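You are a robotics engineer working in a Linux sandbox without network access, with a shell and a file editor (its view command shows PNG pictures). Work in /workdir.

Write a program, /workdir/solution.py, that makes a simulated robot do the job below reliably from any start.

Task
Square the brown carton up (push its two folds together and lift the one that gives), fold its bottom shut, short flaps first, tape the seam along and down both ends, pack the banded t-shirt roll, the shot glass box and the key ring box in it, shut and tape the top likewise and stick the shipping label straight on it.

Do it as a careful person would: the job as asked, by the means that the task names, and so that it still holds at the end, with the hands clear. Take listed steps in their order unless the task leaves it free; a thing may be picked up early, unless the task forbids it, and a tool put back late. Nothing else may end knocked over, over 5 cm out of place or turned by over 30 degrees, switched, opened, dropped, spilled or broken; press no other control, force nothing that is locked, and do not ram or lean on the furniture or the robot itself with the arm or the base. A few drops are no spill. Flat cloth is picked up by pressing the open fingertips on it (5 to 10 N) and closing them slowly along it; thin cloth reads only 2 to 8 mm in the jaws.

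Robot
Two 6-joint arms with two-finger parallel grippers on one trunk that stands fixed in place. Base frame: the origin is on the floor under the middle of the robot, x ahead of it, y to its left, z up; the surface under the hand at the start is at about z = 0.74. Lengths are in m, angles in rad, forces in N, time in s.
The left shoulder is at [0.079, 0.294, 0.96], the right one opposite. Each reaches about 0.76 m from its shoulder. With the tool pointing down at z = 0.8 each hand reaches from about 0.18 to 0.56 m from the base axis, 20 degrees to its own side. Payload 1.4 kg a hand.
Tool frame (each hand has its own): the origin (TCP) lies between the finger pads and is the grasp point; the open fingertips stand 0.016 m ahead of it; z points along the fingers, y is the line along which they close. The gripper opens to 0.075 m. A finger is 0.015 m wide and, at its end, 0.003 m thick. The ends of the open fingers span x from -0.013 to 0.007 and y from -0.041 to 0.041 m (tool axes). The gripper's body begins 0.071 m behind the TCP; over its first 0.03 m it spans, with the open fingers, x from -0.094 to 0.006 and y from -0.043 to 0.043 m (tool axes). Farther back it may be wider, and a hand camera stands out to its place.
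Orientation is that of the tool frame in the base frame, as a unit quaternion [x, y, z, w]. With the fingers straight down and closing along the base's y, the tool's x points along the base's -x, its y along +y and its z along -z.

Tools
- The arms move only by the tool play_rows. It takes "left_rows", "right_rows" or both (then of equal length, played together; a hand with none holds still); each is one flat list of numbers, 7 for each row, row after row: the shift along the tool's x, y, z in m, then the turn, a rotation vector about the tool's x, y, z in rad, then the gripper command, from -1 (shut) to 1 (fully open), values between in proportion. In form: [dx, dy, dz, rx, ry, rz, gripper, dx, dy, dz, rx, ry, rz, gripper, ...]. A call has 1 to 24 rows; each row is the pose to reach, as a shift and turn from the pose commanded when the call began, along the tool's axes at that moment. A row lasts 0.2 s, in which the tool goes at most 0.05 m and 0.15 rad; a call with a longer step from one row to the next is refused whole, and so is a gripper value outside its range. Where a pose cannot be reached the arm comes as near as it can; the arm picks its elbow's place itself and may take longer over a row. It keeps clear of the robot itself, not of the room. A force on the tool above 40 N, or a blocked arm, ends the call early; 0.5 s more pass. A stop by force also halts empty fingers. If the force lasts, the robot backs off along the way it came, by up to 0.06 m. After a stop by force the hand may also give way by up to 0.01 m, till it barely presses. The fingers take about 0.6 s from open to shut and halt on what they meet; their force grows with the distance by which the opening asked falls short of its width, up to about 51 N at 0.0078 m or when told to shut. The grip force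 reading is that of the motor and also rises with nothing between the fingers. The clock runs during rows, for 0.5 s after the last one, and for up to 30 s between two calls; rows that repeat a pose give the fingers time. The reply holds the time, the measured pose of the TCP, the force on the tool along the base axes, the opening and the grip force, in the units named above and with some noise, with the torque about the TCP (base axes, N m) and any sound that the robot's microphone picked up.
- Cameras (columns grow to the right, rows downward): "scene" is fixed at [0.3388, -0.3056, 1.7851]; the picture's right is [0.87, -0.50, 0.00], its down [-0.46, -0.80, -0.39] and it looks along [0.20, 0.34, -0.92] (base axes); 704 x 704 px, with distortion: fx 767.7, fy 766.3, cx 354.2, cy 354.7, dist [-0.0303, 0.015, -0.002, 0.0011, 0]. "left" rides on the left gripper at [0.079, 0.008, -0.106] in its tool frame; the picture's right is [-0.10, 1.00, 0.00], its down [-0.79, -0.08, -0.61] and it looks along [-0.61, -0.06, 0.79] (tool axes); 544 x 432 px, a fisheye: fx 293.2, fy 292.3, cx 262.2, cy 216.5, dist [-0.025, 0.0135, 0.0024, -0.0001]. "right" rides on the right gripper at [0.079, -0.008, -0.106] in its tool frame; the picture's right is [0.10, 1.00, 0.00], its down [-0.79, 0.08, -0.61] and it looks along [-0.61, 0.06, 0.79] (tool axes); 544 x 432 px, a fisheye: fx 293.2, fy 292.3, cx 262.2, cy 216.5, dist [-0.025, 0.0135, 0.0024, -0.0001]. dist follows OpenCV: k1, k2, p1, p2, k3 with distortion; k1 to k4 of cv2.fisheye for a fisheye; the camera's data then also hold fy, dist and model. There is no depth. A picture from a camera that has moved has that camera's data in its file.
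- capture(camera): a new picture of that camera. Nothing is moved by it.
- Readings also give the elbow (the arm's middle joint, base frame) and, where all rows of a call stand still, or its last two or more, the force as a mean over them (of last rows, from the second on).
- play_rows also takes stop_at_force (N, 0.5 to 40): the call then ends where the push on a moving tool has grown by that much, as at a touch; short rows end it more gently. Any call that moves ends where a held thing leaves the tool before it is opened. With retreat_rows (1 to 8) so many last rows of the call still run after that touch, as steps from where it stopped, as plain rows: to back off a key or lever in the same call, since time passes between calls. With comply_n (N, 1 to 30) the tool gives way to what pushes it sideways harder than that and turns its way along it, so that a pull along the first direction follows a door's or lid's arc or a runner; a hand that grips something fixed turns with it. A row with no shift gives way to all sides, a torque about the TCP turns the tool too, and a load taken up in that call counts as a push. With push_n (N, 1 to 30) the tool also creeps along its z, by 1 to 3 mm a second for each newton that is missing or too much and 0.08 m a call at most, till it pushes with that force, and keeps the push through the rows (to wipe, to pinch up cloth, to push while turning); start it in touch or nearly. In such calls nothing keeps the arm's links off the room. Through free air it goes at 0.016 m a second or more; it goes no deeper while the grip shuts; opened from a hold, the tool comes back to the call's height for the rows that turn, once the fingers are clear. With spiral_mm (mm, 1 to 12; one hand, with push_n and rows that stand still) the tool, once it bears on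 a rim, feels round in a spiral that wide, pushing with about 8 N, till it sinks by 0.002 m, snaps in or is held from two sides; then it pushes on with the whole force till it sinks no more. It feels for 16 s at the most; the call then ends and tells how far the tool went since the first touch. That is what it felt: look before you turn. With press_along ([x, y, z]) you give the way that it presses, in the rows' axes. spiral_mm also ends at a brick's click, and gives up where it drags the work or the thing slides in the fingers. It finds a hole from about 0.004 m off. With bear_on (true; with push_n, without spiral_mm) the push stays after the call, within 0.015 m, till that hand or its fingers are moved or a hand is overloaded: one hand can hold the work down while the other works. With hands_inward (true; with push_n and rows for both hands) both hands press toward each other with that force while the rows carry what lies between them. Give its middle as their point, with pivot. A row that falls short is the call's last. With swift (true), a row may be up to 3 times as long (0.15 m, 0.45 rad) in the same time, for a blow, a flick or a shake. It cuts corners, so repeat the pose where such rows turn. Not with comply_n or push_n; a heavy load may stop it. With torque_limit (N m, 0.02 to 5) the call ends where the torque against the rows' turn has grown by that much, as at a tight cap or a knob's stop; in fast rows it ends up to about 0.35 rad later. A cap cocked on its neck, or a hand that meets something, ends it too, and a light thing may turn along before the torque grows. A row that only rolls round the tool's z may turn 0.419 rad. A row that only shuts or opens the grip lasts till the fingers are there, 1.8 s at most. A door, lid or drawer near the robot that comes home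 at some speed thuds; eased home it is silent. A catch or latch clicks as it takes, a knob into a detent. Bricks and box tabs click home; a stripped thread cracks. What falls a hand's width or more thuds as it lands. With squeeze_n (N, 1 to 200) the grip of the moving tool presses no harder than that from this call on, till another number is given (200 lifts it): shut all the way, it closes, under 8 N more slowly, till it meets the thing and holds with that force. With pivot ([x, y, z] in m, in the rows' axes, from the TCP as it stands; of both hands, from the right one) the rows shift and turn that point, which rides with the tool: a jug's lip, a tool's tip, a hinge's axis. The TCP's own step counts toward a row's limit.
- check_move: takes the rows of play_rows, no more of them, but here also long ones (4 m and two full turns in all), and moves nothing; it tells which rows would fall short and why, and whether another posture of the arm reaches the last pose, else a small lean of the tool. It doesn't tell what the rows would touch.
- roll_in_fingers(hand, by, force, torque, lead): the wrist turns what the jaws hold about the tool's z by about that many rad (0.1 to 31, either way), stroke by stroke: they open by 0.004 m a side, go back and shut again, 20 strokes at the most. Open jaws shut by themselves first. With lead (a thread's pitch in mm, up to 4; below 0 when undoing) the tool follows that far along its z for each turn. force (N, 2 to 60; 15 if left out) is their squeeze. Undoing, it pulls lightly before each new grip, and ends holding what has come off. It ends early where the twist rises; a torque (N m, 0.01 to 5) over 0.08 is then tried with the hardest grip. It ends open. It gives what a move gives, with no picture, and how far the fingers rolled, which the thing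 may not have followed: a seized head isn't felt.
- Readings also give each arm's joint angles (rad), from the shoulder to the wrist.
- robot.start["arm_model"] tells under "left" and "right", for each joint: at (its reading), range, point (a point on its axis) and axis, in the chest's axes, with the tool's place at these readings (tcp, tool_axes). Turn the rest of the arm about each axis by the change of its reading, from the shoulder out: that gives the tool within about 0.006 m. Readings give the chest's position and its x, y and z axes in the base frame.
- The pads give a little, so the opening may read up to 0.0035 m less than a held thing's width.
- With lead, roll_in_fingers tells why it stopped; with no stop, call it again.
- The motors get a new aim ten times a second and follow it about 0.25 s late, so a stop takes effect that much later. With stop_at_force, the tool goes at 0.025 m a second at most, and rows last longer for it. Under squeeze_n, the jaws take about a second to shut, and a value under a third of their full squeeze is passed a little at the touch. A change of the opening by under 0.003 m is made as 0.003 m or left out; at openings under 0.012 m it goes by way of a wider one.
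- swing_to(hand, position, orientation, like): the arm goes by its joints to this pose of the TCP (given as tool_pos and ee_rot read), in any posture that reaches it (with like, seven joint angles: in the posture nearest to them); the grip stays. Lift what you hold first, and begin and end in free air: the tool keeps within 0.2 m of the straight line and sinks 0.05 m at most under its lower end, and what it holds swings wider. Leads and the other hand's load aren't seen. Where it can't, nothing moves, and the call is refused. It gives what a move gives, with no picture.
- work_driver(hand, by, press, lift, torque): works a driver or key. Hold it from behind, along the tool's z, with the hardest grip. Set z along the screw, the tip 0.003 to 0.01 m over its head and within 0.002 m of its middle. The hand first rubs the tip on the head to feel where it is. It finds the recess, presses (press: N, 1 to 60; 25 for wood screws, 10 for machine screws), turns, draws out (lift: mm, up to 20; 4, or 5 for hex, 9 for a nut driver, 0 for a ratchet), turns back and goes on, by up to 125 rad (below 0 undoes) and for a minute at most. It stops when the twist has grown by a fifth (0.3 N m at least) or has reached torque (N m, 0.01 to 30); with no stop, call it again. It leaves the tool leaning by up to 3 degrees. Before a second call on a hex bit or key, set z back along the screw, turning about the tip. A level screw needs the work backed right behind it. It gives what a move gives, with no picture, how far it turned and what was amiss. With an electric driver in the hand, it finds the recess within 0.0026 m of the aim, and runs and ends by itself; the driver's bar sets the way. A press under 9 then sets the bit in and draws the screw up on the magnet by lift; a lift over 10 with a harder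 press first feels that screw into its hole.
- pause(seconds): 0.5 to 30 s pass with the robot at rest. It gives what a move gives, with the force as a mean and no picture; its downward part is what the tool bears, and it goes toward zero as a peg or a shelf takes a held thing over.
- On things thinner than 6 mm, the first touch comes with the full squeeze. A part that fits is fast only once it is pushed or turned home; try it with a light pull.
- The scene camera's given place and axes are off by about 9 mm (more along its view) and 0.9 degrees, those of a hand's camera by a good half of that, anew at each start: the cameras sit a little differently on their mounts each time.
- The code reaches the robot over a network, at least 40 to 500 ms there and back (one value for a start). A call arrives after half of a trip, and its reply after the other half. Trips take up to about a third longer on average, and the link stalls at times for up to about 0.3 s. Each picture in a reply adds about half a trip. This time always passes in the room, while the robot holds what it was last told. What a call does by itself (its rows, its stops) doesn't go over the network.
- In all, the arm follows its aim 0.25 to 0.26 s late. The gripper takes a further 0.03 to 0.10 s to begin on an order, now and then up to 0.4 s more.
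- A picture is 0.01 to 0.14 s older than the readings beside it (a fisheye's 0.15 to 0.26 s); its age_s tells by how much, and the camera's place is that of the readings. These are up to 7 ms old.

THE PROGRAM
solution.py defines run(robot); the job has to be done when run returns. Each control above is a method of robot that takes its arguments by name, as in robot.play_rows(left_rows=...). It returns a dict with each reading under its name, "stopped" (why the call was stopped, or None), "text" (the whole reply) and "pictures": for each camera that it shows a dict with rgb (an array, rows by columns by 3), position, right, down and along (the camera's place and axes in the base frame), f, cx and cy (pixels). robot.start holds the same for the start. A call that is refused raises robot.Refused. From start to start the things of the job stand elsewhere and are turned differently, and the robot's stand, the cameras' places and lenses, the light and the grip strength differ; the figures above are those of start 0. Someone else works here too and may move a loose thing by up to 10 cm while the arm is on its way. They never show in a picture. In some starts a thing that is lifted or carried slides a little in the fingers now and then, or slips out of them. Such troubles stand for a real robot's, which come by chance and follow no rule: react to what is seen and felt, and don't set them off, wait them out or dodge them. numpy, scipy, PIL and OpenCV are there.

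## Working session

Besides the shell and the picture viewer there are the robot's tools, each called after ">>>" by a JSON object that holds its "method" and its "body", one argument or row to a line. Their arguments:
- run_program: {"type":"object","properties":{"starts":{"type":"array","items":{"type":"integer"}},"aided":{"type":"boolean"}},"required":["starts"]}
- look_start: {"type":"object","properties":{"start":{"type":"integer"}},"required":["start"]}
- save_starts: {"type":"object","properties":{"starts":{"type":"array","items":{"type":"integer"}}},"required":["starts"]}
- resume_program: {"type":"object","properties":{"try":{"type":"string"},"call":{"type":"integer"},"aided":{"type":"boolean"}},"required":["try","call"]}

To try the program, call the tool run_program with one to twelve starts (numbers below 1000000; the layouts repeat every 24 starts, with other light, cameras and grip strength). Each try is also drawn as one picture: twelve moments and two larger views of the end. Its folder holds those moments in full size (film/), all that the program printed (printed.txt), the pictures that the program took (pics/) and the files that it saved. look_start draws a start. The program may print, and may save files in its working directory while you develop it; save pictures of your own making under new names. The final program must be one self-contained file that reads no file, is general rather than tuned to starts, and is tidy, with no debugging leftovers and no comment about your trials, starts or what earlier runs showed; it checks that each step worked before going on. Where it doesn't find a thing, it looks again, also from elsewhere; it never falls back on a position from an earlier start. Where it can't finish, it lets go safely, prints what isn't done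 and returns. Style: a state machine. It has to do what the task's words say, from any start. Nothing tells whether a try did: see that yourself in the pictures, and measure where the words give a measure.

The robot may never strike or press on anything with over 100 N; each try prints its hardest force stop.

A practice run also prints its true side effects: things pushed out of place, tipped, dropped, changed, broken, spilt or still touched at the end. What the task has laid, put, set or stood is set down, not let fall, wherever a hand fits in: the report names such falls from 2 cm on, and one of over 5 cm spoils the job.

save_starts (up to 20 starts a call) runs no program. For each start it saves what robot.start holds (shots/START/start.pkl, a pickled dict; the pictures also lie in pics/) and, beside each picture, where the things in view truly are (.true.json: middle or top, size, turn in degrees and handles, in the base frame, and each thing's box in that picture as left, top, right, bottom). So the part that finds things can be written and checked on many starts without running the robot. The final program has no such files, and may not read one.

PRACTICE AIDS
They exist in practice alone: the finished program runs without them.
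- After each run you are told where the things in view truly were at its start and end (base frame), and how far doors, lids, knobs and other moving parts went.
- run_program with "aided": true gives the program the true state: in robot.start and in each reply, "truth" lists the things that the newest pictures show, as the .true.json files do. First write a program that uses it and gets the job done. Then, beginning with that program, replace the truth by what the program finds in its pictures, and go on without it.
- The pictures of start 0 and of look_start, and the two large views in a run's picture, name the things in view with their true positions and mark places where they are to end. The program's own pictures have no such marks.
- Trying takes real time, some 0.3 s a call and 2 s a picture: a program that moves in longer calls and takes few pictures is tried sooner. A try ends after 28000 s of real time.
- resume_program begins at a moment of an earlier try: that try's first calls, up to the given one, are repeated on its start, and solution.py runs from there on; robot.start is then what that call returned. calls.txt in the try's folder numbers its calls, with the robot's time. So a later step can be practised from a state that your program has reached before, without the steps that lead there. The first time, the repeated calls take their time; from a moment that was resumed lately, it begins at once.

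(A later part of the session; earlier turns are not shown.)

>>> {"method": "run_program", "body": {
  "starts": [0,3,5,7,8,12],
  "aided": true
}}

```text
start 0: the program ran to its end; ended at 707 s after 380 calls; force stops 0; side effects: carton back bottom is still touched; carton front bottom is still touched; tape gun is still touched; picture: runs/084_start0/film.png
truly, at the start (base frame, m): banded t-shirt roll middle [0.368, 0.309, 0.76], turned 27.0 degrees; brown carton inside top [0.519, 0.143, 0.818], turned -118.0 degrees; shot glass box middle [0.532, -0.226, 0.762], turned -144.0 degrees; key ring box middle [0.298, -0.115, 0.753], turned 166.0 degrees; shipping label middle [0.698, -0.099, 0.815], turned -119.0 degrees; brown carton front bottom flap middle [0.48, 0.164, 0.742], turned to 0.0 degrees (shut 90.0, open 0.0); brown carton left bottom flap middle [0.498, 0.189, 0.748], turned to 0.0 degrees (shut 90.0, open 0.0); silicone wrap middle [0.472, -0.398, 0.772], turned -90.0 degrees; brown carton back bottom flap middle [0.41, 0.031, 0.751], turned to 0.0 degrees (shut 90.0, open 0.0); silicone wrap middle [0.472, -0.315, 0.772], turned -90.0 degrees; brown carton right bottom flap middle [0.4, 0.003, 0.744], turned to -0.0 degrees (shut 90.0, open 0.0); brown carton left wall middle [0.573, 0.149, 0.748], turned to 2.0 degrees (shut 90.0, open 0.0); brown carton back wall middle [0.489, -0.01, 0.751], turned to 178.0 degrees (shut 90.0, open 0.0); silicone wrap middle [0.555, -0.398, 0.772], turned -90.0 degrees; oven rack middle [0.532, -0.54, 0.799], turned -90.0 degrees; white shot glass middle [0.467, -0.676, 0.78], turned -90.0 degrees
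truly, at the end (base frame, m): brown carton middle [0.413, 0.071, 0.866], turned -155.0 degrees; banded t-shirt roll middle [0.306, 0.319, 0.76], turned 0.0 degrees; brown carton inside top [0.446, 0.002, 0.911], turned -155.0 degrees; shot glass box middle [0.285, -0.279, 0.762], turned 149.0 degrees; shipping label middle [0.698, -0.099, 0.815], turned -119.0 degrees; brown carton back bottom flap middle [0.461, -0.034, 0.917], turned to 90.3 degrees (shut 90.0, open 0.0); brown carton left bottom flap middle [0.508, 0.031, 0.913], turned to 90.0 degrees (shut 90.0, open 0.0); brown carton front bottom flap middle [0.43, 0.037, 0.917], turned to 90.3 degrees (shut 90.0, open 0.0); red tape gun middle [0.308, -0.069, 1.068], turned 17.0 degrees; brown carton back wall middle [0.478, -0.068, 0.866], turned to 90.5 degrees (shut 90.0, open 0.0); brown carton left wall middle [0.542, 0.047, 0.866], turned to 89.5 degrees (shut 90.0, open 0.0); brown carton right wall middle [0.349, -0.044, 0.866], turned to 89.5 degrees (shut 90.0, open 0.0); brown carton back top flap middle [0.477, -0.067, 0.778], turned to 2.8 degrees (shut 90.0, open 0.0); brown carton right top flap middle [0.349, -0.044, 0.781], turned to -0.0 degrees (shut 90.0, open 0.0); label feeder middle [0.721, -0.112, 0.777], turned -119.0 degrees; silicone wrap middle [0.472, -0.315, 0.772], turned -90.0 degrees
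truly, parts that move: brown carton front bottom flap turns from 90 (shut) to 0 (open) degrees: 0 at the start, -7.2 to 90.3 on the way, 90.3 at the end; brown carton left bottom flap turns from 90 (shut) to 0 (open) degrees: 0 at the start, 0 to 95.9 on the way, 90 at the end; brown carton back bottom flap turns from 90 (shut) to 0 (open) degrees: 0 at the start, -7.3 to 90.3 on the way, 90.3 at the end; brown carton right bottom flap turns from 90 (shut) to 0 (open) degrees: -0 at the start, -1.5 to 92.3 on the way, 90 at the end; brown carton left wall turns from 90 (shut) to 0 (open) degrees: 2 at the start, 2 to 135 on the way, 89.5 at the end; brown carton back wall turns from 90 (shut) to 0 (open) degrees: 178 at the start, 45 to 178 on the way, 90.5 at the end; brown carton right wall turns from 90 (shut) to 0 (open) degrees: 2 at the start, 2 to 135 on the way, 89.5 at the end; brown carton right top flap turns from 90 (shut) to 0 (open) degrees: -0 at the start, -0 to -0 on the way, -0 at the end
square_up: the carton has not stayed square
tape: the roller does not run on the carton
tape: the roller does not run on the carton

start 3: the program ran to its end; ended at 1274 s after 603 calls; force stops 0; side effects: tape gun is still touched; picture: runs/084_start3/film.png
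truly, at the start (base frame, m): banded t-shirt roll middle [0.341, 0.232, 0.76], turned -50.0 degrees; brown carton inside top [0.455, 0.008, 0.818], turned -82.0 degrees; shot glass box middle [0.315, -0.15, 0.762], turned 37.0 degrees; key ring box middle [0.55, -0.323, 0.753], turned 132.0 degrees; shipping label middle [0.696, -0.292, 0.815], turned -102.0 degrees; brown carton left bottom flap middle [0.411, 0.032, 0.748], turned to 0.0 degrees (shut 90.0, open 0.0); brown carton front bottom flap middle [0.411, 0.002, 0.742], turned to 0.0 degrees (shut 90.0, open 0.0); silicone wrap middle [0.472, -0.498, 0.772], turned -90.0 degrees; brown carton left wall middle [0.495, 0.045, 0.748], turned to 2.0 degrees (shut 90.0, open 0.0); silicone wrap middle [0.472, -0.415, 0.772], turned -90.0 degrees; white shot glass middle [0.467, -0.776, 0.78], turned -90.0 degrees; oven rack middle [0.532, -0.64, 0.799], turned -90.0 degrees; silicone wrap middle [0.555, -0.498, 0.772], turned -90.0 degrees; brown carton left top flap middle [0.579, 0.057, 0.748], turned to 0.0 degrees (shut 90.0, open 0.0); brown carton back bottom flap middle [0.433, -0.146, 0.751], turned to 0.0 degrees (shut 90.0, open 0.0); brown carton front top flap middle [0.587, 0.028, 0.742], turned to 0.0 degrees (shut 90.0, open 0.0)
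truly, at the end (base frame, m): brown carton middle [0.398, 0.083, 0.792], turned 25.0 degrees; shipping label middle [0.696, -0.292, 0.815], turned -102.0 degrees; red tape gun middle [0.529, 0.058, 0.997], turned -156.0 degrees; brown carton back top flap middle [0.448, -0.021, 0.843], turned to 90.3 degrees (shut 90.0, open 0.0); brown carton left top flap middle [0.368, -0.015, 0.839], turned to 89.9 degrees (shut 90.0, open 0.0); brown carton back wall middle [0.464, -0.056, 0.792], turned to 90.6 degrees (shut 90.0, open 0.0); brown carton left wall middle [0.334, -0.031, 0.792], turned to 89.4 degrees (shut 90.0, open 0.0); brown carton front top flap middle [0.414, 0.048, 0.843], turned to 90.3 degrees (shut 90.0, open 0.0); brown carton back bottom flap middle [0.448, -0.021, 0.742], turned to 90.0 degrees (shut 90.0, open 0.0); brown carton right top flap middle [0.493, 0.042, 0.839], turned to 89.9 degrees (shut 90.0, open 0.0); brown carton right wall middle [0.528, 0.059, 0.792], turned to 89.4 degrees (shut 90.0, open 0.0); silicone wrap middle [0.472, -0.415, 0.772], turned -90.0 degrees; silicone wrap middle [0.555, -0.415, 0.772], turned -90.0 degrees; label feeder middle [0.721, -0.297, 0.777], turned -102.0 degrees; leaflet middle [0.904, -0.063, 0.879], turned -88.0 degrees; silicone wrap middle [0.472, -0.498, 0.772], turned -90.0 degrees
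truly, parts that move: brown carton left bottom flap turns from 90 (shut) to 0 (open) degrees: 0 at the start, 0 to 94.4 on the way, 89.7 at the end; brown carton front bottom flap turns from 90 (shut) to 0 (open) degrees: 0 at the start, -4.8 to 90.3 on the way, 90 at the end; brown carton left wall turns from 90 (shut) to 0 (open) degrees: 2 at the start, 2 to 135 on the way, 89.4 at the end; brown carton left top flap turns from 90 (shut) to 0 (open) degrees: 0 at the start, -0.9 to 93.5 on the way, 89.9 at the end; brown carton back bottom flap turns from 90 (shut) to 0 (open) degrees: 0 at the start, -10.4 to 90.3 on the way, 90 at the end; brown carton front top flap turns from 90 (shut) to 0 (open) degrees: 0 at the start, -4 to 90.3 on the way, 90.3 at the end; brown carton right bottom flap turns from 90 (shut) to 0 (open) degrees: -0 at the start, -0.6 to 91.8 on the way, 89.7 at the end; brown carton back wall turns from 90 (shut) to 0 (open) degrees: 178 at the start, 45 to 178 on the way, 90.6 at the end
tape: the roller does not run on the carton
tape: the roller does not run on the carton
tape: the roller does not run on the carton

start 5: the program ran to its end; ended at 1312 s after 594 calls; force stops 0; side effects: tape gun is still touched; picture: runs/084_start5/film.png
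truly, at the start (base frame, m): banded t-shirt roll middle [0.305, 0.055, 0.76], turned -91.0 degrees; brown carton inside top [0.43, 0.189, 0.818], turned -86.0 degrees; shot glass box middle [0.469, -0.14, 0.762], turned -164.0 degrees; key ring box middle [0.297, -0.179, 0.753], turned -123.0 degrees; shipping label middle [0.622, -0.125, 0.815], turned -90.0 degrees; silicone wrap middle [0.422, -0.348, 0.772], turned -90.0 degrees; brown carton left bottom flap middle [0.387, 0.216, 0.748], turned to 0.0 degrees (shut 90.0, open 0.0); silicone wrap middle [0.422, -0.265, 0.772], turned -90.0 degrees; brown carton front bottom flap middle [0.385, 0.185, 0.742], turned to 0.0 degrees (shut 90.0, open 0.0); white shot glass middle [0.417, -0.626, 0.78], turned -90.0 degrees; oven rack middle [0.482, -0.49, 0.799], turned -90.0 degrees; silicone wrap middle [0.505, -0.348, 0.772], turned -90.0 degrees; brown carton left wall middle [0.472, 0.222, 0.748], turned to 2.0 degrees (shut 90.0, open 0.0); silicone wrap middle [0.505, -0.265, 0.772], turned -90.0 degrees; brown carton back bottom flap middle [0.397, 0.036, 0.751], turned to 0.0 degrees (shut 90.0, open 0.0); brown carton left top flap middle [0.556, 0.229, 0.748], turned to 0.0 degrees (shut 90.0, open 0.0)
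truly, at the end (base frame, m): brown carton middle [0.408, 0.08, 0.792], turned 25.0 degrees; shipping label middle [0.622, -0.125, 0.815], turned -90.0 degrees; red tape gun middle [0.535, 0.054, 0.997], turned -156.0 degrees; brown carton back top flap middle [0.458, -0.024, 0.843], turned to 90.2 degrees (shut 90.0, open 0.0); brown carton left top flap middle [0.379, -0.018, 0.839], turned to 89.9 degrees (shut 90.0, open 0.0); brown carton back wall middle [0.474, -0.058, 0.792], turned to 90.5 degrees (shut 90.0, open 0.0); brown carton left wall middle [0.344, -0.034, 0.792], turned to 89.5 degrees (shut 90.0, open 0.0); brown carton front top flap middle [0.424, 0.046, 0.843], turned to 90.2 degrees (shut 90.0, open 0.0); brown carton back bottom flap middle [0.458, -0.024, 0.742], turned to 90.0 degrees (shut 90.0, open 0.0); brown carton right top flap middle [0.504, 0.04, 0.839], turned to 89.9 degrees (shut 90.0, open 0.0); silicone wrap middle [0.505, -0.265, 0.772], turned -90.0 degrees; brown carton right wall middle [0.538, 0.056, 0.792], turned to 89.5 degrees (shut 90.0, open 0.0); silicone wrap middle [0.422, -0.348, 0.772], turned -90.0 degrees; label feeder middle [0.648, -0.125, 0.777], turned -90.0 degrees; silicone wrap middle [0.505, -0.348, 0.772], turned -90.0 degrees; leaflet middle [0.833, 0.074, 0.879], turned -85.0 degrees
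truly, parts that move: brown carton left bottom flap turns from 90 (shut) to 0 (open) degrees: 0 at the start, 0 to 93.6 on the way, 89.7 at the end; brown carton front bottom flap turns from 90 (shut) to 0 (open) degrees: 0 at the start, -5 to 90.3 on the way, 90 at the end; brown carton left wall turns from 90 (shut) to 0 (open) degrees: 2 at the start, 2 to 135 on the way, 89.5 at the end; brown carton back bottom flap turns from 90 (shut) to 0 (open) degrees: 0 at the start, -9.3 to 90.3 on the way, 90 at the end; brown carton left top flap turns from 90 (shut) to 0 (open) degrees: 0 at the start, -0.3 to 94.8 on the way, 89.9 at the end; brown carton right bottom flap turns from 90 (shut) to 0 (open) degrees: -0 at the start, -0.2 to 90.8 on the way, 89.7 at the end; brown carton back wall turns from 90 (shut) to 0 (open) degrees: 178 at the start, 45 to 178 on the way, 90.5 at the end; brown carton right wall turns from 90 (shut) to 0 (open) degrees: 2 at the start, 2 to 135 on the way, 89.5 at the end
tape: the roller does not run on the carton
tape: the roller does not run on the carton
tape: the roller does not run on the carton

start 7: the program ran to its end; ended at 804 s after 397 calls; force stops 0; side effects: carton back bottom is still touched; picture: runs/084_start7/film.png
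truly, at the start (base frame, m): banded t-shirt roll middle [0.28, 0.068, 0.76], turned 82.0 degrees; brown carton inside top [0.467, 0.06, 0.818], turned -90.0 degrees; shot glass box middle [0.346, -0.31, 0.762], turned -91.0 degrees; key ring box middle [0.303, -0.128, 0.753], turned -100.0 degrees; shipping label middle [0.492, -0.28, 0.815], turned -103.0 degrees; brown carton left bottom flap middle [0.426, 0.09, 0.748], turned to 0.0 degrees (shut 90.0, open 0.0); brown carton front bottom flap middle [0.422, 0.06, 0.742], turned to 0.0 degrees (shut 90.0, open 0.0); brown carton back bottom flap middle [0.422, -0.09, 0.751], turned to 0.0 degrees (shut 90.0, open 0.0); brown carton left wall middle [0.511, 0.09, 0.748], turned to 2.0 degrees (shut 90.0, open 0.0); label feeder middle [0.517, -0.286, 0.777], turned -103.0 degrees; brown carton back wall middle [0.511, -0.09, 0.751], turned to 178.0 degrees (shut 90.0, open 0.0); silicone wrap middle [0.422, -0.415, 0.772], turned -90.0 degrees; red tape gun middle [0.557, 0.26, 0.769], turned 4.0 degrees; brown carton left top flap middle [0.596, 0.089, 0.748], turned to 0.0 degrees (shut 90.0, open 0.0); folded printed t-shirt middle [0.338, 0.466, 0.792], turned -90.0 degrees; brown carton front top flap middle [0.6, 0.059, 0.742], turned to 0.0 degrees (shut 90.0, open 0.0)
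truly, at the end (base frame, m): brown carton middle [0.411, 0.082, 0.866], turned -156.0 degrees; banded t-shirt roll middle [0.302, 0.299, 0.76], turned -179.0 degrees; brown carton inside top [0.442, 0.012, 0.911], turned -156.0 degrees; shot glass box middle [0.281, -0.32, 0.762], turned -15.0 degrees; key ring box middle [0.304, -0.419, 0.753], turned -180.0 degrees; shipping label middle [0.493, -0.28, 0.815], turned -104.0 degrees; brown carton back bottom flap middle [0.457, -0.024, 0.917], turned to 90.0 degrees (shut 90.0, open 0.0); brown carton left bottom flap middle [0.505, 0.04, 0.913], turned to 89.7 degrees (shut 90.0, open 0.0); brown carton front bottom flap middle [0.427, 0.047, 0.917], turned to 90.0 degrees (shut 90.0, open 0.0); brown carton right bottom flap middle [0.379, -0.016, 0.913], turned to 89.7 degrees (shut 90.0, open 0.0); brown carton back wall middle [0.473, -0.059, 0.866], turned to 90.3 degrees (shut 90.0, open 0.0); brown carton left wall middle [0.54, 0.055, 0.866], turned to 89.7 degrees (shut 90.0, open 0.0); red tape gun middle [0.56, 0.326, 0.769], turned 82.0 degrees; brown carton right wall middle [0.344, -0.031, 0.866], turned to 89.7 degrees (shut 90.0, open 0.0); brown carton back top flap middle [0.472, -0.058, 0.778], turned to 1.4 degrees (shut 90.0, open 0.0); brown carton left top flap middle [0.54, 0.055, 0.782], turned to 0.0 degrees (shut 90.0, open 0.0)
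truly, parts that move: brown carton left bottom flap turns from 90 (shut) to 0 (open) degrees: 0 at the start, 0 to 93.8 on the way, 89.7 at the end; brown carton front bottom flap turns from 90 (shut) to 0 (open) degrees: 0 at the start, -7.5 to 90.3 on the way, 90 at the end; brown carton back bottom flap turns from 90 (shut) to 0 (open) degrees: 0 at the start, -9.2 to 90.3 on the way, 90 at the end; brown carton left wall turns from 90 (shut) to 0 (open) degrees: 2 at the start, 2 to 135 on the way, 89.7 at the end; brown carton back wall turns from 90 (shut) to 0 (open) degrees: 178 at the start, 45 to 178 on the way, 90.3 at the end; brown carton left top flap turns from 90 (shut) to 0 (open) degrees: 0 at the start, 0 to 0 on the way, 0 at the end; brown carton front top flap turns from 90 (shut) to 0 (open) degrees: 0 at the start, -3.4 to 1.7 on the way, -0.1 at the end; brown carton back top flap turns from 90 (shut) to 0 (open) degrees: 0 at the start, -1.5 to 5.8 on the way, 1.4 at the end
tape: the roller does not run on the carton
tape: stopped in row 1 (left hand): the arm was blocked; the commanded pose is now the measured one
tape: the tape gun is not in the jaws

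start 8: the program ran to its end; ended at 1019 s after 533 calls; force stops 0; side effects: carton back top is still touched; tape gun is still touched; picture: runs/084_start8/film.png
truly, at the start (base frame, m): banded t-shirt roll middle [0.333, 0.333, 0.76], turned 118.0 degrees; brown carton inside top [0.398, 0.109, 0.818], turned -97.0 degrees; shot glass box middle [0.49, -0.223, 0.762], turned 16.0 degrees; key ring box middle [0.326, -0.229, 0.753], turned -64.0 degrees; shipping label middle [0.598, -0.227, 0.815], turned -83.0 degrees; brown carton left bottom flap middle [0.362, 0.144, 0.748], turned to 0.0 degrees (shut 90.0, open 0.0); brown carton front bottom flap middle [0.354, 0.115, 0.742], turned to 0.0 degrees (shut 90.0, open 0.0); brown carton left wall middle [0.446, 0.134, 0.748], turned to 2.0 degrees (shut 90.0, open 0.0); silicone wrap middle [0.422, -0.398, 0.772], turned -90.0 degrees; brown carton back bottom flap middle [0.336, -0.034, 0.751], turned to 0.0 degrees (shut 90.0, open 0.0); silicone wrap middle [0.422, -0.315, 0.772], turned -90.0 degrees; brown carton right bottom flap middle [0.336, -0.065, 0.744], turned to -0.0 degrees (shut 90.0, open 0.0); brown carton back wall middle [0.424, -0.045, 0.751], turned to 178.0 degrees (shut 90.0, open 0.0); brown carton left top flap middle [0.53, 0.123, 0.748], turned to 0.0 degrees (shut 90.0, open 0.0); silicone wrap middle [0.505, -0.398, 0.772], turned -90.0 degrees; brown carton front top flap middle [0.531, 0.093, 0.742], turned to 0.0 degrees (shut 90.0, open 0.0)
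truly, at the end (base frame, m): brown carton middle [0.42, 0.068, 0.792], turned 28.0 degrees; shipping label middle [0.598, -0.227, 0.815], turned -83.0 degrees; brown carton back top flap middle [0.476, -0.033, 0.843], turned to 90.3 degrees (shut 90.0, open 0.0); brown carton front top flap middle [0.438, 0.035, 0.843], turned to 90.1 degrees (shut 90.0, open 0.0); brown carton right top flap middle [0.518, 0.033, 0.839], turned to 90.0 degrees (shut 90.0, open 0.0); red tape gun middle [0.293, -0.082, 0.932], turned 37.0 degrees; brown carton left top flap middle [0.396, -0.031, 0.839], turned to 90.0 degrees (shut 90.0, open 0.0); brown carton back wall middle [0.494, -0.067, 0.792], turned to 90.7 degrees (shut 90.0, open 0.0); brown carton left wall middle [0.363, -0.049, 0.792], turned to 89.3 degrees (shut 90.0, open 0.0); label feeder middle [0.623, -0.224, 0.777], turned -83.0 degrees; leaflet middle [0.804, -0.04, 0.879], turned -89.0 degrees; silicone wrap middle [0.505, -0.315, 0.772], turned -90.0 degrees; silicone wrap middle [0.422, -0.315, 0.772], turned -90.0 degrees; silicone wrap middle [0.422, -0.398, 0.772], turned -90.0 degrees; silicone wrap middle [0.505, -0.398, 0.772], turned -90.0 degrees; hold-down cross middle [0.624, -0.375, 0.748], turned -87.0 degrees
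truly, parts that move: brown carton left bottom flap turns from 90 (shut) to 0 (open) degrees: 0 at the start, 0 to 104 on the way, 89.7 at the end; brown carton front bottom flap turns from 90 (shut) to 0 (open) degrees: 0 at the start, -6.3 to 90.3 on the way, 90 at the end; brown carton left wall turns from 90 (shut) to 0 (open) degrees: 2 at the start, 2 to 135 on the way, 89.3 at the end; brown carton back bottom flap turns from 90 (shut) to 0 (open) degrees: 0 at the start, -16.6 to 90.3 on the way, 90 at the end; brown carton right bottom flap turns from 90 (shut) to 0 (open) degrees: -0 at the start, -1.1 to 92.8 on the way, 89.7 at the end; brown carton back wall turns from 90 (shut) to 0 (open) degrees: 178 at the start, 45 to 178 on the way, 90.7 at the end; brown carton left top flap turns from 90 (shut) to 0 (open) degrees: 0 at the start, -0.4 to 94.7 on the way, 90 at the end; brown carton front top flap turns from 90 (shut) to 0 (open) degrees: 0 at the start, -1.2 to 90.3 on the way, 90.1 at the end
park: the key ring box is not in the jaws
tape: the roller does not run on the carton
tape: a pose was out of reach

start 12: the program ran to its end; ended at 1054 s after 556 calls; force stops 0; side effects: none; picture: runs/084_start12/film.png
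truly, at the start (base frame, m): brown carton middle [0.505, -0.02, 0.742], turned -98.0 degrees; banded t-shirt roll middle [0.302, 0.196, 0.76], turned -132.0 degrees; brown carton inside top [0.461, -0.014, 0.818], turned -98.0 degrees; shot glass box middle [0.69, -0.098, 0.762], turned 157.0 degrees; key ring box middle [0.31, -0.321, 0.753], turned -178.0 degrees; shipping label middle [0.664, -0.368, 0.815], turned -101.0 degrees; brown carton back bottom flap middle [0.397, -0.156, 0.751], turned to 0.0 degrees (shut 90.0, open 0.0); brown carton back wall middle [0.485, -0.168, 0.751], turned to 178.0 degrees (shut 90.0, open 0.0); brown carton left bottom flap middle [0.425, 0.022, 0.748], turned to 0.0 degrees (shut 90.0, open 0.0); brown carton front bottom flap middle [0.417, -0.008, 0.742], turned to 0.0 degrees (shut 90.0, open 0.0); brown carton back top flap middle [0.573, -0.18, 0.751], turned to 0.0 degrees (shut 90.0, open 0.0); brown carton left wall middle [0.509, 0.01, 0.748], turned to 2.0 degrees (shut 90.0, open 0.0); silicone wrap middle [0.472, -0.465, 0.772], turned -90.0 degrees; brown carton front top flap middle [0.593, -0.032, 0.742], turned to 0.0 degrees (shut 90.0, open 0.0); brown carton left top flap middle [0.593, -0.001, 0.748], turned to 0.0 degrees (shut 90.0, open 0.0); silicone wrap middle [0.555, -0.465, 0.772], turned -90.0 degrees
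truly, at the end (base frame, m): brown carton middle [0.385, 0.081, 0.792], turned 25.0 degrees; shipping label middle [0.415, 0.03, 0.845], turned -65.0 degrees; folded printed t-shirt middle [0.388, 0.416, 0.792], turned -90.0 degrees; folded printed t-shirt middle [0.394, 0.41, 0.771], turned -89.0 degrees; folded printed t-shirt middle [0.397, 0.414, 0.75], turned -91.0 degrees; silicone wrap middle [0.472, -0.465, 0.772], turned -90.0 degrees; silicone wrap middle [0.472, -0.548, 0.772], turned -90.0 degrees; silicone wrap middle [0.555, -0.465, 0.772], turned -90.0 degrees; silicone wrap middle [0.555, -0.548, 0.772], turned -90.0 degrees; brown carton front top flap middle [0.401, 0.047, 0.843], turned to 90.2 degrees (shut 90.0, open 0.0); brown carton left top flap middle [0.356, -0.017, 0.839], turned to 89.9 degrees (shut 90.0, open 0.0); brown carton left wall middle [0.322, -0.034, 0.792], turned to 89.4 degrees (shut 90.0, open 0.0); brown carton back wall middle [0.452, -0.057, 0.792], turned to 90.6 degrees (shut 90.0, open 0.0); brown carton back top flap middle [0.436, -0.022, 0.843], turned to 90.1 degrees (shut 90.0, open 0.0); brown carton right top flap middle [0.481, 0.041, 0.839], turned to 89.9 degrees (shut 90.0, open 0.0)
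truly, parts that move: brown carton back bottom flap turns from 90 (shut) to 0 (open) degrees: 0 at the start, -12.6 to 90.3 on the way, 90 at the end; brown carton back wall turns from 90 (shut) to 0 (open) degrees: 178 at the start, 45 to 178 on the way, 90.6 at the end; brown carton left bottom flap turns from 90 (shut) to 0 (open) degrees: 0 at the start, 0 to 99.1 on the way, 89.7 at the end; brown carton front bottom flap turns from 90 (shut) to 0 (open) degrees: 0 at the start, -6.9 to 90.3 on the way, 90 at the end; brown carton back top flap turns from 90 (shut) to 0 (open) degrees: 0 at the start, -2.3 to 90.3 on the way, 90.1 at the end; brown carton left wall turns from 90 (shut) to 0 (open) degrees: 2 at the start, 2 to 135 on the way, 89.4 at the end; brown carton front top flap turns from 90 (shut) to 0 (open) degrees: 0 at the start, -0.9 to 90.3 on the way, 90.2 at the end; brown carton left top flap turns from 90 (shut) to 0 (open) degrees: 0 at the start, -0.7 to 97.1 on the way, 89.9 at the end
park: stopped in row 3 (right hand): the held thing left the tool; the commanded pose is now the measured one
park: the key ring box is not in the jaws
prise: the fingers have missed the ledge
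```

```bash
cd /workdir; for s in 0 3 7 8; do echo "--- $s"; awk '/^== tape/{p=1} /^== (turn|return|close)/{p=0} p' runs/084_start$s/log.txt | grep -v "heard\|still_there\|find_" | cut -c1-150 | head -48; done
```

```text
--- 0
== tape #261 t=513
  #270 scene gun_grip true: roller off [-1.038 -3.201  0.666]
top -0.0008
  check wall #275 c [0.432 0.009 0.866] yaw 23.6 up 1.00 shear 0 flaps [90. 90. 90. 90.] true roller [-120.    0.  -47.]
roller [-112.183  -44.168] 1
  edge [  0.    -12.968] [  0. -15.]
  edge [-0.804 -9.447] [  0. -10.]
  edge [-0.147 -5.252] [ 0. -5.]
  edge [-0.056  2.568] [0. 0.]
  edge [35.579 20.641] [0. 5.]
roller [-75.323  19.835] 3
** TROUBLE tape #280 the roller does not run on the carton ['tape:1669', 'expect:1642']
== tape #307 t=589
  #316 scene gun_grip true: roller off [ 1.082 -3.521  0.957]
top -0.0007
  check wall #321 c [0.439 0.005 0.866] yaw 23.8 up 1.00 shear 0 flaps [90. 90. 90. 90.] true roller [-120.    3.  -47.]
roller [-115.542  -45.466] 1
  edge [  0.    -13.624] [  0. -15.]
  edge [ -0.946 -10.166] [  0. -10.]
  edge [-0.536 -5.019] [ 0. -5.]
  edge [0.078 1.89 ] [0. 0.]
  edge [38.418 15.993] [0.556 4.969]
roller [-75.27   15.245] 3
  check top #328 c [0.439 0.005 0.866] yaw 23.7 up 1.00 shear 0 flaps [90. 90. 90. 90.] true roller [-66.   1.  13.]
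roller [-65.193  11.747] 4
  check mid #333 c [0.439 0.005 0.866] yaw 23.9 up 1.00 shear 0 flaps [90. 90. 90. 90.] true roller [57. -0. 12.]
roller [58.387  9.656] 8
** TROUBLE tape #333 the roller does not run on the carton ['tape:1678', 'expect:1642']
== tape #360 t=677
  #369 scene gun_grip true: roller off [ 0.705 -2.812  1.662]
top -0.0004
  check wall #374 c [0.446 0.001 0.866] yaw 25.1 up 1.00 shear 0 flaps [90. 90. 90. 90.] true roller [-121.    0.  -47.]
roller [-115.387  -43.365] 1
  edge [  0.    -13.915] [  0. -15.]
  edge [-0.496 -9.339] [  0. -10.]
  edge [-0.82  -6.282] [ 0. -5.]
  edge [-0.545 -0.355] [0. 0.]
  edge [34.428 21.126] [0. 5.]
roller [-79.34   20.766] 3
** TROUBLE tape #379 the roller does not run on the carton ['tape:1669', 'expect:1642']
  check trouble #380 c [0.446 0.001 0.866] yaw 25.4 up 1.00 shear 0 flaps [90. 90. 90. 90.] 
== END tape #380 t=706
--- 3
== tape #247 t=554
  #256 scene gun_grip true: roller off [ 1.067 -6.25  -0.322]
top -0.0006
  check wall #261 c [0.424 0.006 0.866] yaw 26.3 up 1.00 shear 0 flaps [90. 90. 90. 90.] true roller [-122.    4.  -46.]
roller [-115.703  -43.839] 1
  edge [  0.    -12.918] [  0. -15.]
  edge [ 0.071 -9.273] [  0. -10.]
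  edge [-0.128 -6.168] [ 0. -5.]
  edge [ 0.423 -0.784] [0. 0.]
  edge [32.866 19.866] [0. 5.]
roller [-81.724  19.244] 2
  check top #268 c [0.424 0.006 0.866] yaw 26.5 up 1.00 shear 0 flaps [90. 90. 90. 90.] true roller [-70.   4.  13.]
roller [-68.305  11.163] 3
** TROUBLE tape #268 the roller does not run on the carton ['tape:1673', 'expect:1642']
== tape #295 t=647
  #304 scene gun_grip true: roller off [-2.622 -3.309 -0.706]
top -0.0021
  check wall #309 c [0.429 0.003 0.866] yaw 26.6 up 1.00 shear 0 flaps [90. 90. 90. 90.] true roller [-119.    3.  -45.]
roller [-116.854  -45.421] 1
  edge [  0.    -11.457] [  0. -15.]
  edge [-0.902 -9.755] [  0. -10.]
  edge [-0.446 -5.154] [ 0. -5.]
  edge [-0.535  0.028] [0. 0.]
  edge [35.43  20.508] [0. 5.]
roller [-80.254  18.381] 3
** TROUBLE tape #314 the roller does not run on the carton ['tape:1669', 'expect:1642']
== tape #341 t=736
  #350 scene gun_grip true: roller off [ 1.179 -5.83   0.05 ]
top -0.001
  check wall #355 c [0.437 0.002 0.866] yaw 26.7 up 1.00 shear 1 flaps [90. 90. 90. 90.] true roller [-121.    2.  -46.]
roller [-110.644  -43.717] 1
  edge [  0.    -11.736] [  0. -15.]
  edge [ -0.469 -10.475] [  0. -10.]
  edge [-0.055 -5.342] [ 0. -5.]
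  edge [-0.258  0.676] [0. 0.]
  edge [34.543 20.045] [0. 5.]
roller [-75.119  19.077] 2
  check top #362 c [0.438 0.002 0.866] yaw 26.6 up 1.00 shear 1 flaps [90. 90. 90. 90.] true roller [-70.   5.  12.]
roller [-62.43   11.648] 3
  check mid #367 c [0.438 0.002 0.866] yaw 26.6 up 1.00 shear 1 flaps [90. 90. 90. 90.] true roller [53. -1. 11.]
roller [59.18  10.472] 8
** TROUBLE tape #367 the roller does not run on the carton ['tape:1678', 'expect:1642']
== tape #394 t=840
  #403 scene gun_grip true: roller off [ 1.732 -6.173 -0.331]
top -0.0013
  check wall #408 c [ 0.442 -0.002  0.866] yaw 27.2 up 1.00 shear 1 flaps [90. 90. 90. 90.] true roller [-121.    3.  -43.]
roller [-114.578  -41.246] 1
  edge [  0.    -12.798] [  0. -15.]
--- 7
== tape #269 t=568
  #278 scene gun_grip true: roller off [ 3.459 -4.967  1.669]
top -0.0003
  check wall #283 c [0.432 0.012 0.866] yaw 23.8 up 1.00 shear 0 flaps [90. 90. 90. 90.] true roller [-122.    4.  -49.]
roller [-113.239  -45.854] 1
  edge [  0.    -13.512] [  0. -15.]
  edge [ -0.72  -10.889] [  0. -10.]
  edge [-0.701 -6.468] [ 0. -5.]
  edge [-0.418 -2.409] [0. 0.]
  edge [23.444 17.64 ] [0. 5.]
roller [-87.649  17.296] 3
  check top #290 c [0.432 0.012 0.866] yaw 23.9 up 1.00 shear 0 flaps [90. 90. 90. 90.] true roller [-67.   3.  13.]
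roller [-65.643  11.798] 4
  check mid #295 c [0.432 0.012 0.866] yaw 23.8 up 1.00 shear 0 flaps [90. 90. 90. 90.] true roller [55.  2. 13.]
roller [59.465 10.262] 8
** TROUBLE tape #295 the roller does not run on the carton ['tape:1678', 'expect:1642']
== tape #322 t=664
  #331 scene gun_grip true: roller off [ 0.215 -6.35   0.496]
top -0.0014
  check wall #336 c [0.437 0.008 0.866] yaw 24.2 up 1.00 shear 0 flaps [90. 90. 90. 90.] true roller [-119.    4.  -47.]
roller [-116.051  -45.786] 1
  edge [  0.    -12.706] [  0. -15.]
   >> #338 stopped in row 1 (left hand): the arm was blocked; the commanded pose is now the measured one
** TROUBLE tape #338 stopped in row 1 (left hand): the arm was blocked; the commanded pose is now the measured one ['tape:1668', 'move:403', 'go:497']
== tape #365 t=746
** TROUBLE tape #369 the tape gun is not in the jaws ['tape:1630', 'pick_up:1051']
== tape #392 t=795
** TROUBLE tape #396 the tape gun is not in the jaws ['tape:1630', 'pick_up:1051']
  check trouble #397 c [0.442 0.012 0.866] yaw 23.8 up 1.00 shear 0 flaps [90. 90. 90. 90.] 
== END tape #397 t=804
--- 8
== tape #241 t=487
  #250 scene gun_grip true: roller off [0.494 0.224 1.232]
top -0.001
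  check wall #255 c [0.432 0.009 0.866] yaw 25.5 up 1.00 shear 1 flaps [90. 90. 90. 90.] true roller [-120.    3.  -47.]
roller [-116.613  -44.992] 1
  edge [  0.    -10.237] [  0. -15.]
  edge [-0.164 -8.457] [  0. -10.]
  edge [-0.112 -3.953] [ 0. -5.]
  edge [ 8.354 11.051] [0. 0.]
  edge [33.513 13.085] [4.717 1.658]
roller [-81.8    12.093] 3
  check top #262 c [0.432 0.009 0.866] yaw 25.5 up 1.00 shear 1 flaps [90. 90. 90. 90.] true roller [-71.  -3.  13.]
roller [-67.165  11.268] 3
  check mid #267 c [0.433 0.009 0.866] yaw 25.5 up 1.00 shear 1 flaps [90. 90. 90. 90.] true roller [54. -2. 12.]
roller [56.087  9.318] 7
far edge 0.23
  check down #281 c [0.433 0.009 0.867] yaw 25.5 up 1.00 shear 1 flaps [90. 90. 90. 90.] true roller [121.  -2. -49.]
roller [116.487 -48.933] 11
sounds Counter({'rip': 11, 'snap': 1})
== tape #425 t=833
  #434 scene gun_grip true: roller off [ 1.247 -1.431  0.812]
top -0.0006
  check wall #439 c [0.429 0.015 0.792] yaw 24.4 up 1.00 shear -1 flaps [90. 90. 90. 90.] true roller [-121.    3.  -45.]
roller [-117.542  -43.383] 1
  edge [  0.    -10.741] [  0. -15.]
  edge [-0.955 -8.296] [  0. -10.]
  edge [-0.626 -2.987] [ 0. -5.]
  edge [18.257 16.145] [0. 0.]
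roller [-98.136  15.548] 2
  check top #445 c [0.429 0.015 0.792] yaw 24.4 up 1.00 shear -1 flaps [90. 90. 90. 90.] true roller [-72.   1.  12.]
roller [-69.916  11.635] 3
  check mid #450 c [0.429 0.015 0.792] yaw 24.4 up 1.00 shear -1 flaps [90. 90. 90. 90.] true roller [55.  0. 12.]
roller [58.034  9.942] 8
** TROUBLE tape #450 the roller does not run on the carton ['tape:1678', 'expect:1642']
== tape #477 t=921
  #486 scene gun_grip true: roller off [ 2.836 -1.717  0.18 ]
top -0.0014
   >> #490 left hand out of reach, approached as far as the arm can: row 6 (row 6: the arm would meet the other arm; short by 0.012 m and 0.0
** TROUBLE tape #490 a pose was out of reach ['tape:1656', 'move:403', 'go:497']
== tape #519 t=994
  #528 scene gun_grip true: roller off [  9.27  -16.565   0.232]
top -0.0013
   >> #532 left hand out of reach, approached as far as the arm can: row 5 (row 5: the arm would meet the other arm; short by 0.009 m and 0.0
** TROUBLE tape #532 a pose was out of reach ['tape:1656', 'move:403', 'go:497']
  check trouble #533 c [0.457 0.001 0.792] yaw 28.0 up 1.00 shear -1 flaps [90. 90. 90. 90.] 
== END tape #533 t=1018
```

```bash
cd /workdir; for s in 12 5; do echo "--- $s"; awk '/^== tape/{p=1} /^== (turn|return|close)/{p=0} p' runs/084_start$s/log.txt | grep -v "heard\|still_there\|find_\|edge \[ *-*0" | cut -c1-150 | head -32; done; grep -n "find_carton" runs/084_start12/log.txt | cut -c1-40 | tr '\n' ' '; grep -A12 "^== tape" runs/084_start0/log.txt | grep "find_carton" | cut -c1-30;  grep "find_carton" runs/084_start0/log.txt | tail -5 | cut -c1-30
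```

```text
--- 12
== tape #282 t=550
  #291 scene gun_grip true: roller off [ 0.205 -4.021 -1.397]
top -0.0008
  check wall #296 c [0.427 0.013 0.866] yaw 24.7 up 1.00 shear 1 flaps [90. 90. 90. 90.] true roller [-121.    3.  -47.]
roller [-115.469  -45.439] 1
  edge [5.296 8.243] [0. 0.]
  edge [36.683 13.151] [4.086 2.881]
roller [-77.68  12.32] 3
  check top #303 c [0.427 0.013 0.866] yaw 24.7 up 1.00 shear 1 flaps [90. 90. 90. 90.] true roller [-69.  -3.  12.]
roller [-67.542  11.006] 3
  check mid #308 c [0.426 0.013 0.866] yaw 24.6 up 1.00 shear 1 flaps [90. 90. 90. 90.] true roller [56. -1. 12.]
roller [57.731  9.471] 7
far edge 0.23
  check down #322 c [0.426 0.013 0.867] yaw 24.7 up 1.00 shear 1 flaps [90. 90. 90. 90.] true roller [121.  -3. -49.]
roller [115.423 -49.074] 11
sounds Counter({'rip': 11, 'snap': 1})
== tape #469 t=899
  #478 scene gun_grip true: roller off [ 1.098 -2.845 -0.512]
top -0.001
  check wall #483 c [0.427 0.015 0.792] yaw 24.3 up 1.00 shear -1 flaps [90. 90. 90. 90.] true roller [-120.    3.  -47.]
roller [-116.648  -46.06 ] 1
  edge [2.902 6.26 ] [0. 0.]
  edge [39.611 14.023] [2.504 4.328]
roller [-75.552  12.987] 3
  check top #490 c [0.427 0.015 0.792] yaw 24.3 up 1.00 shear -1 flaps [90. 90. 90. 90.] true roller [-66.   2.  13.]
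roller [-66.397  10.44 ] 4
  check mid #495 c [0.427 0.015 0.792] yaw 24.3 up 1.00 shear -1 flaps [90. 90. 90. 90.] true roller [57.  1. 12.]
roller [57.127  8.564] 8
far edge 0.23
  check down #509 c [0.427 0.015 0.792] yaw 24.3 up 1.00 shear -1 flaps [90. 90. 90. 90.] true roller [122.   1. -51.]
roller [113.998 -51.683] 12
sounds Counter({'rip': 12, 'snap': 1})
--- 5
== tape #239 t=556
  #248 scene gun_grip true: roller off [ 1.353 -5.158  2.471]
top -0.0016
  check wall #253 c [0.43  0.01  0.866] yaw 24.4 up 1.00 shear 0 flaps [90. 90. 90. 90.] true roller [-121.    3.  -47.]
roller [-111.327  -45.287] 1
  edge [34.797 21.298] [0. 5.]
roller [-75.195  19.739] 3
** TROUBLE tape #258 the roller does not run on the carton ['tape:1669', 'expect:1642']
== tape #285 t=650
  #294 scene gun_grip true: roller off [ 0.193 -6.145  1.348]
top -0.0016
  check wall #299 c [0.438 0.01  0.866] yaw 24.4 up 1.00 shear 0 flaps [90. 90. 90. 90.] true roller [-120.    3.  -46.]
roller [-112.245  -44.516] 1
  edge [34.26  21.276] [0. 5.]
roller [-76.378  19.703] 2
** TROUBLE tape #304 the roller does not run on the carton ['tape:1669', 'expect:1642']
== tape #331 t=746
  #340 scene gun_grip true: roller off [ 2.4   -6.226  1.99 ]
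top -0.0007
  check wall #345 c [0.446 0.011 0.866] yaw 24.4 up 1.00 shear 0 flaps [90. 90. 90. 90.] true roller [-119.    3.  -48.]
roller [-110.108  -45.567] 1
  edge [1.083 3.059] [0. 0.]
  edge [38.818 15.38 ] [1.224 4.848]
roller [-61.529  14.722] 2
  check top #352 c [0.455 0.014 0.866] yaw 24.9 up 1.00 shear 0 flaps [90. 90. 90. 90.] true roller [-65.   4.  13.]
roller [-51.137  11.039] 3
  check mid #357 c [0.455 0.014 0.866] yaw 24.9 up 1.00 shear 0 flaps [90. 90. 90. 90.] true roller [40.  2. 13.]
roller [57.966  9.779] 7
far edge 0.23
  check down #371 c [0.454 0.014 0.867] yaw 25.0 up 1.00 shear 0 flaps [90. 90. 90. 90.] true roller [121.  -1. -50.]
roller [129.622 -48.058] 13
sounds Counter({'rip': 13, 'snap': 1})
40:  #120 scene find_carton true: c [ 0. 47:  #135 scene find_carton true: c [ 0. 49:  #143 scene find_carton true: c [ 0. 60:  #167 scene find_carton true: c [0.4 63:  #178 scene find_carton true: c [0.3 70:  #195 scene find_carton true: c [0.3 71:  #196 scene find_carton true: c [0.3 74:  #205 scene find_carton true: c [0.3 76:  #214 scene find_carton true: c [0.3 78:  #223 scene find_carton true: c [0.3 80:  #231 scene find_carton true: c [0.3 81:  #232 scene find_carton true: c [0.3 87:  #251 scene find_carton true: c [0.3 88:  #252 scene find_carton true: c [0.3 91:  #254 scene find_carton true: c [0.3 93:  #263 scene find_carton true: c [0.4 95:  #271 scene find_carton true: c [0.4 97:  #281 scene find_carton true: c [0.4 98:  #282 scene find_carton true: c [0.4 129:  #331 scene find_carton true: c [0. 132:  #342 scene find_carton true: c [0. 135:  #345 scene find_carton true: c [0. 141:  #360 scene find_carton true: c [0. 148:  #377 scene find_carton true: c [0. 153:  #389 scene find_carton true: c [0. 154:  #390 scene find_carton true: c [0.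 157:  #401 scene find_carton true: c [0. 159:  #410 scene find_carton true: c [0. 161:  #418 scene find_carton true: c [0. 162:  #419 scene find_carton true: c [0. 168:  #438 scene find_carton true: c [0. 169:  #439 scene find_carton true: c [0. 172:  #441 scene find_carton true: c [0. 174:  #450 scene find_carton true: c [0. 176:  #458 scene find_carton true: c [0. 178:  #468 scene find_carton true: c [0. 179:  #469 scene find_carton true: c [0. 211:  #518 scene find_carton true: c [0. 218:  #533 scene find_carton true: c [0.   #345 scene find_carton true:
  #346 scene find_carton true:
  #349 scene find_carton true:
  #359 scene find_carton true:
  #360 scene find_carton true:
```

```bash
cd /workdir; dev/pic 84:12 4 1.15 143 195 214 232 281 331 345 390 419 468 518 556
```

```text
(no output)
```

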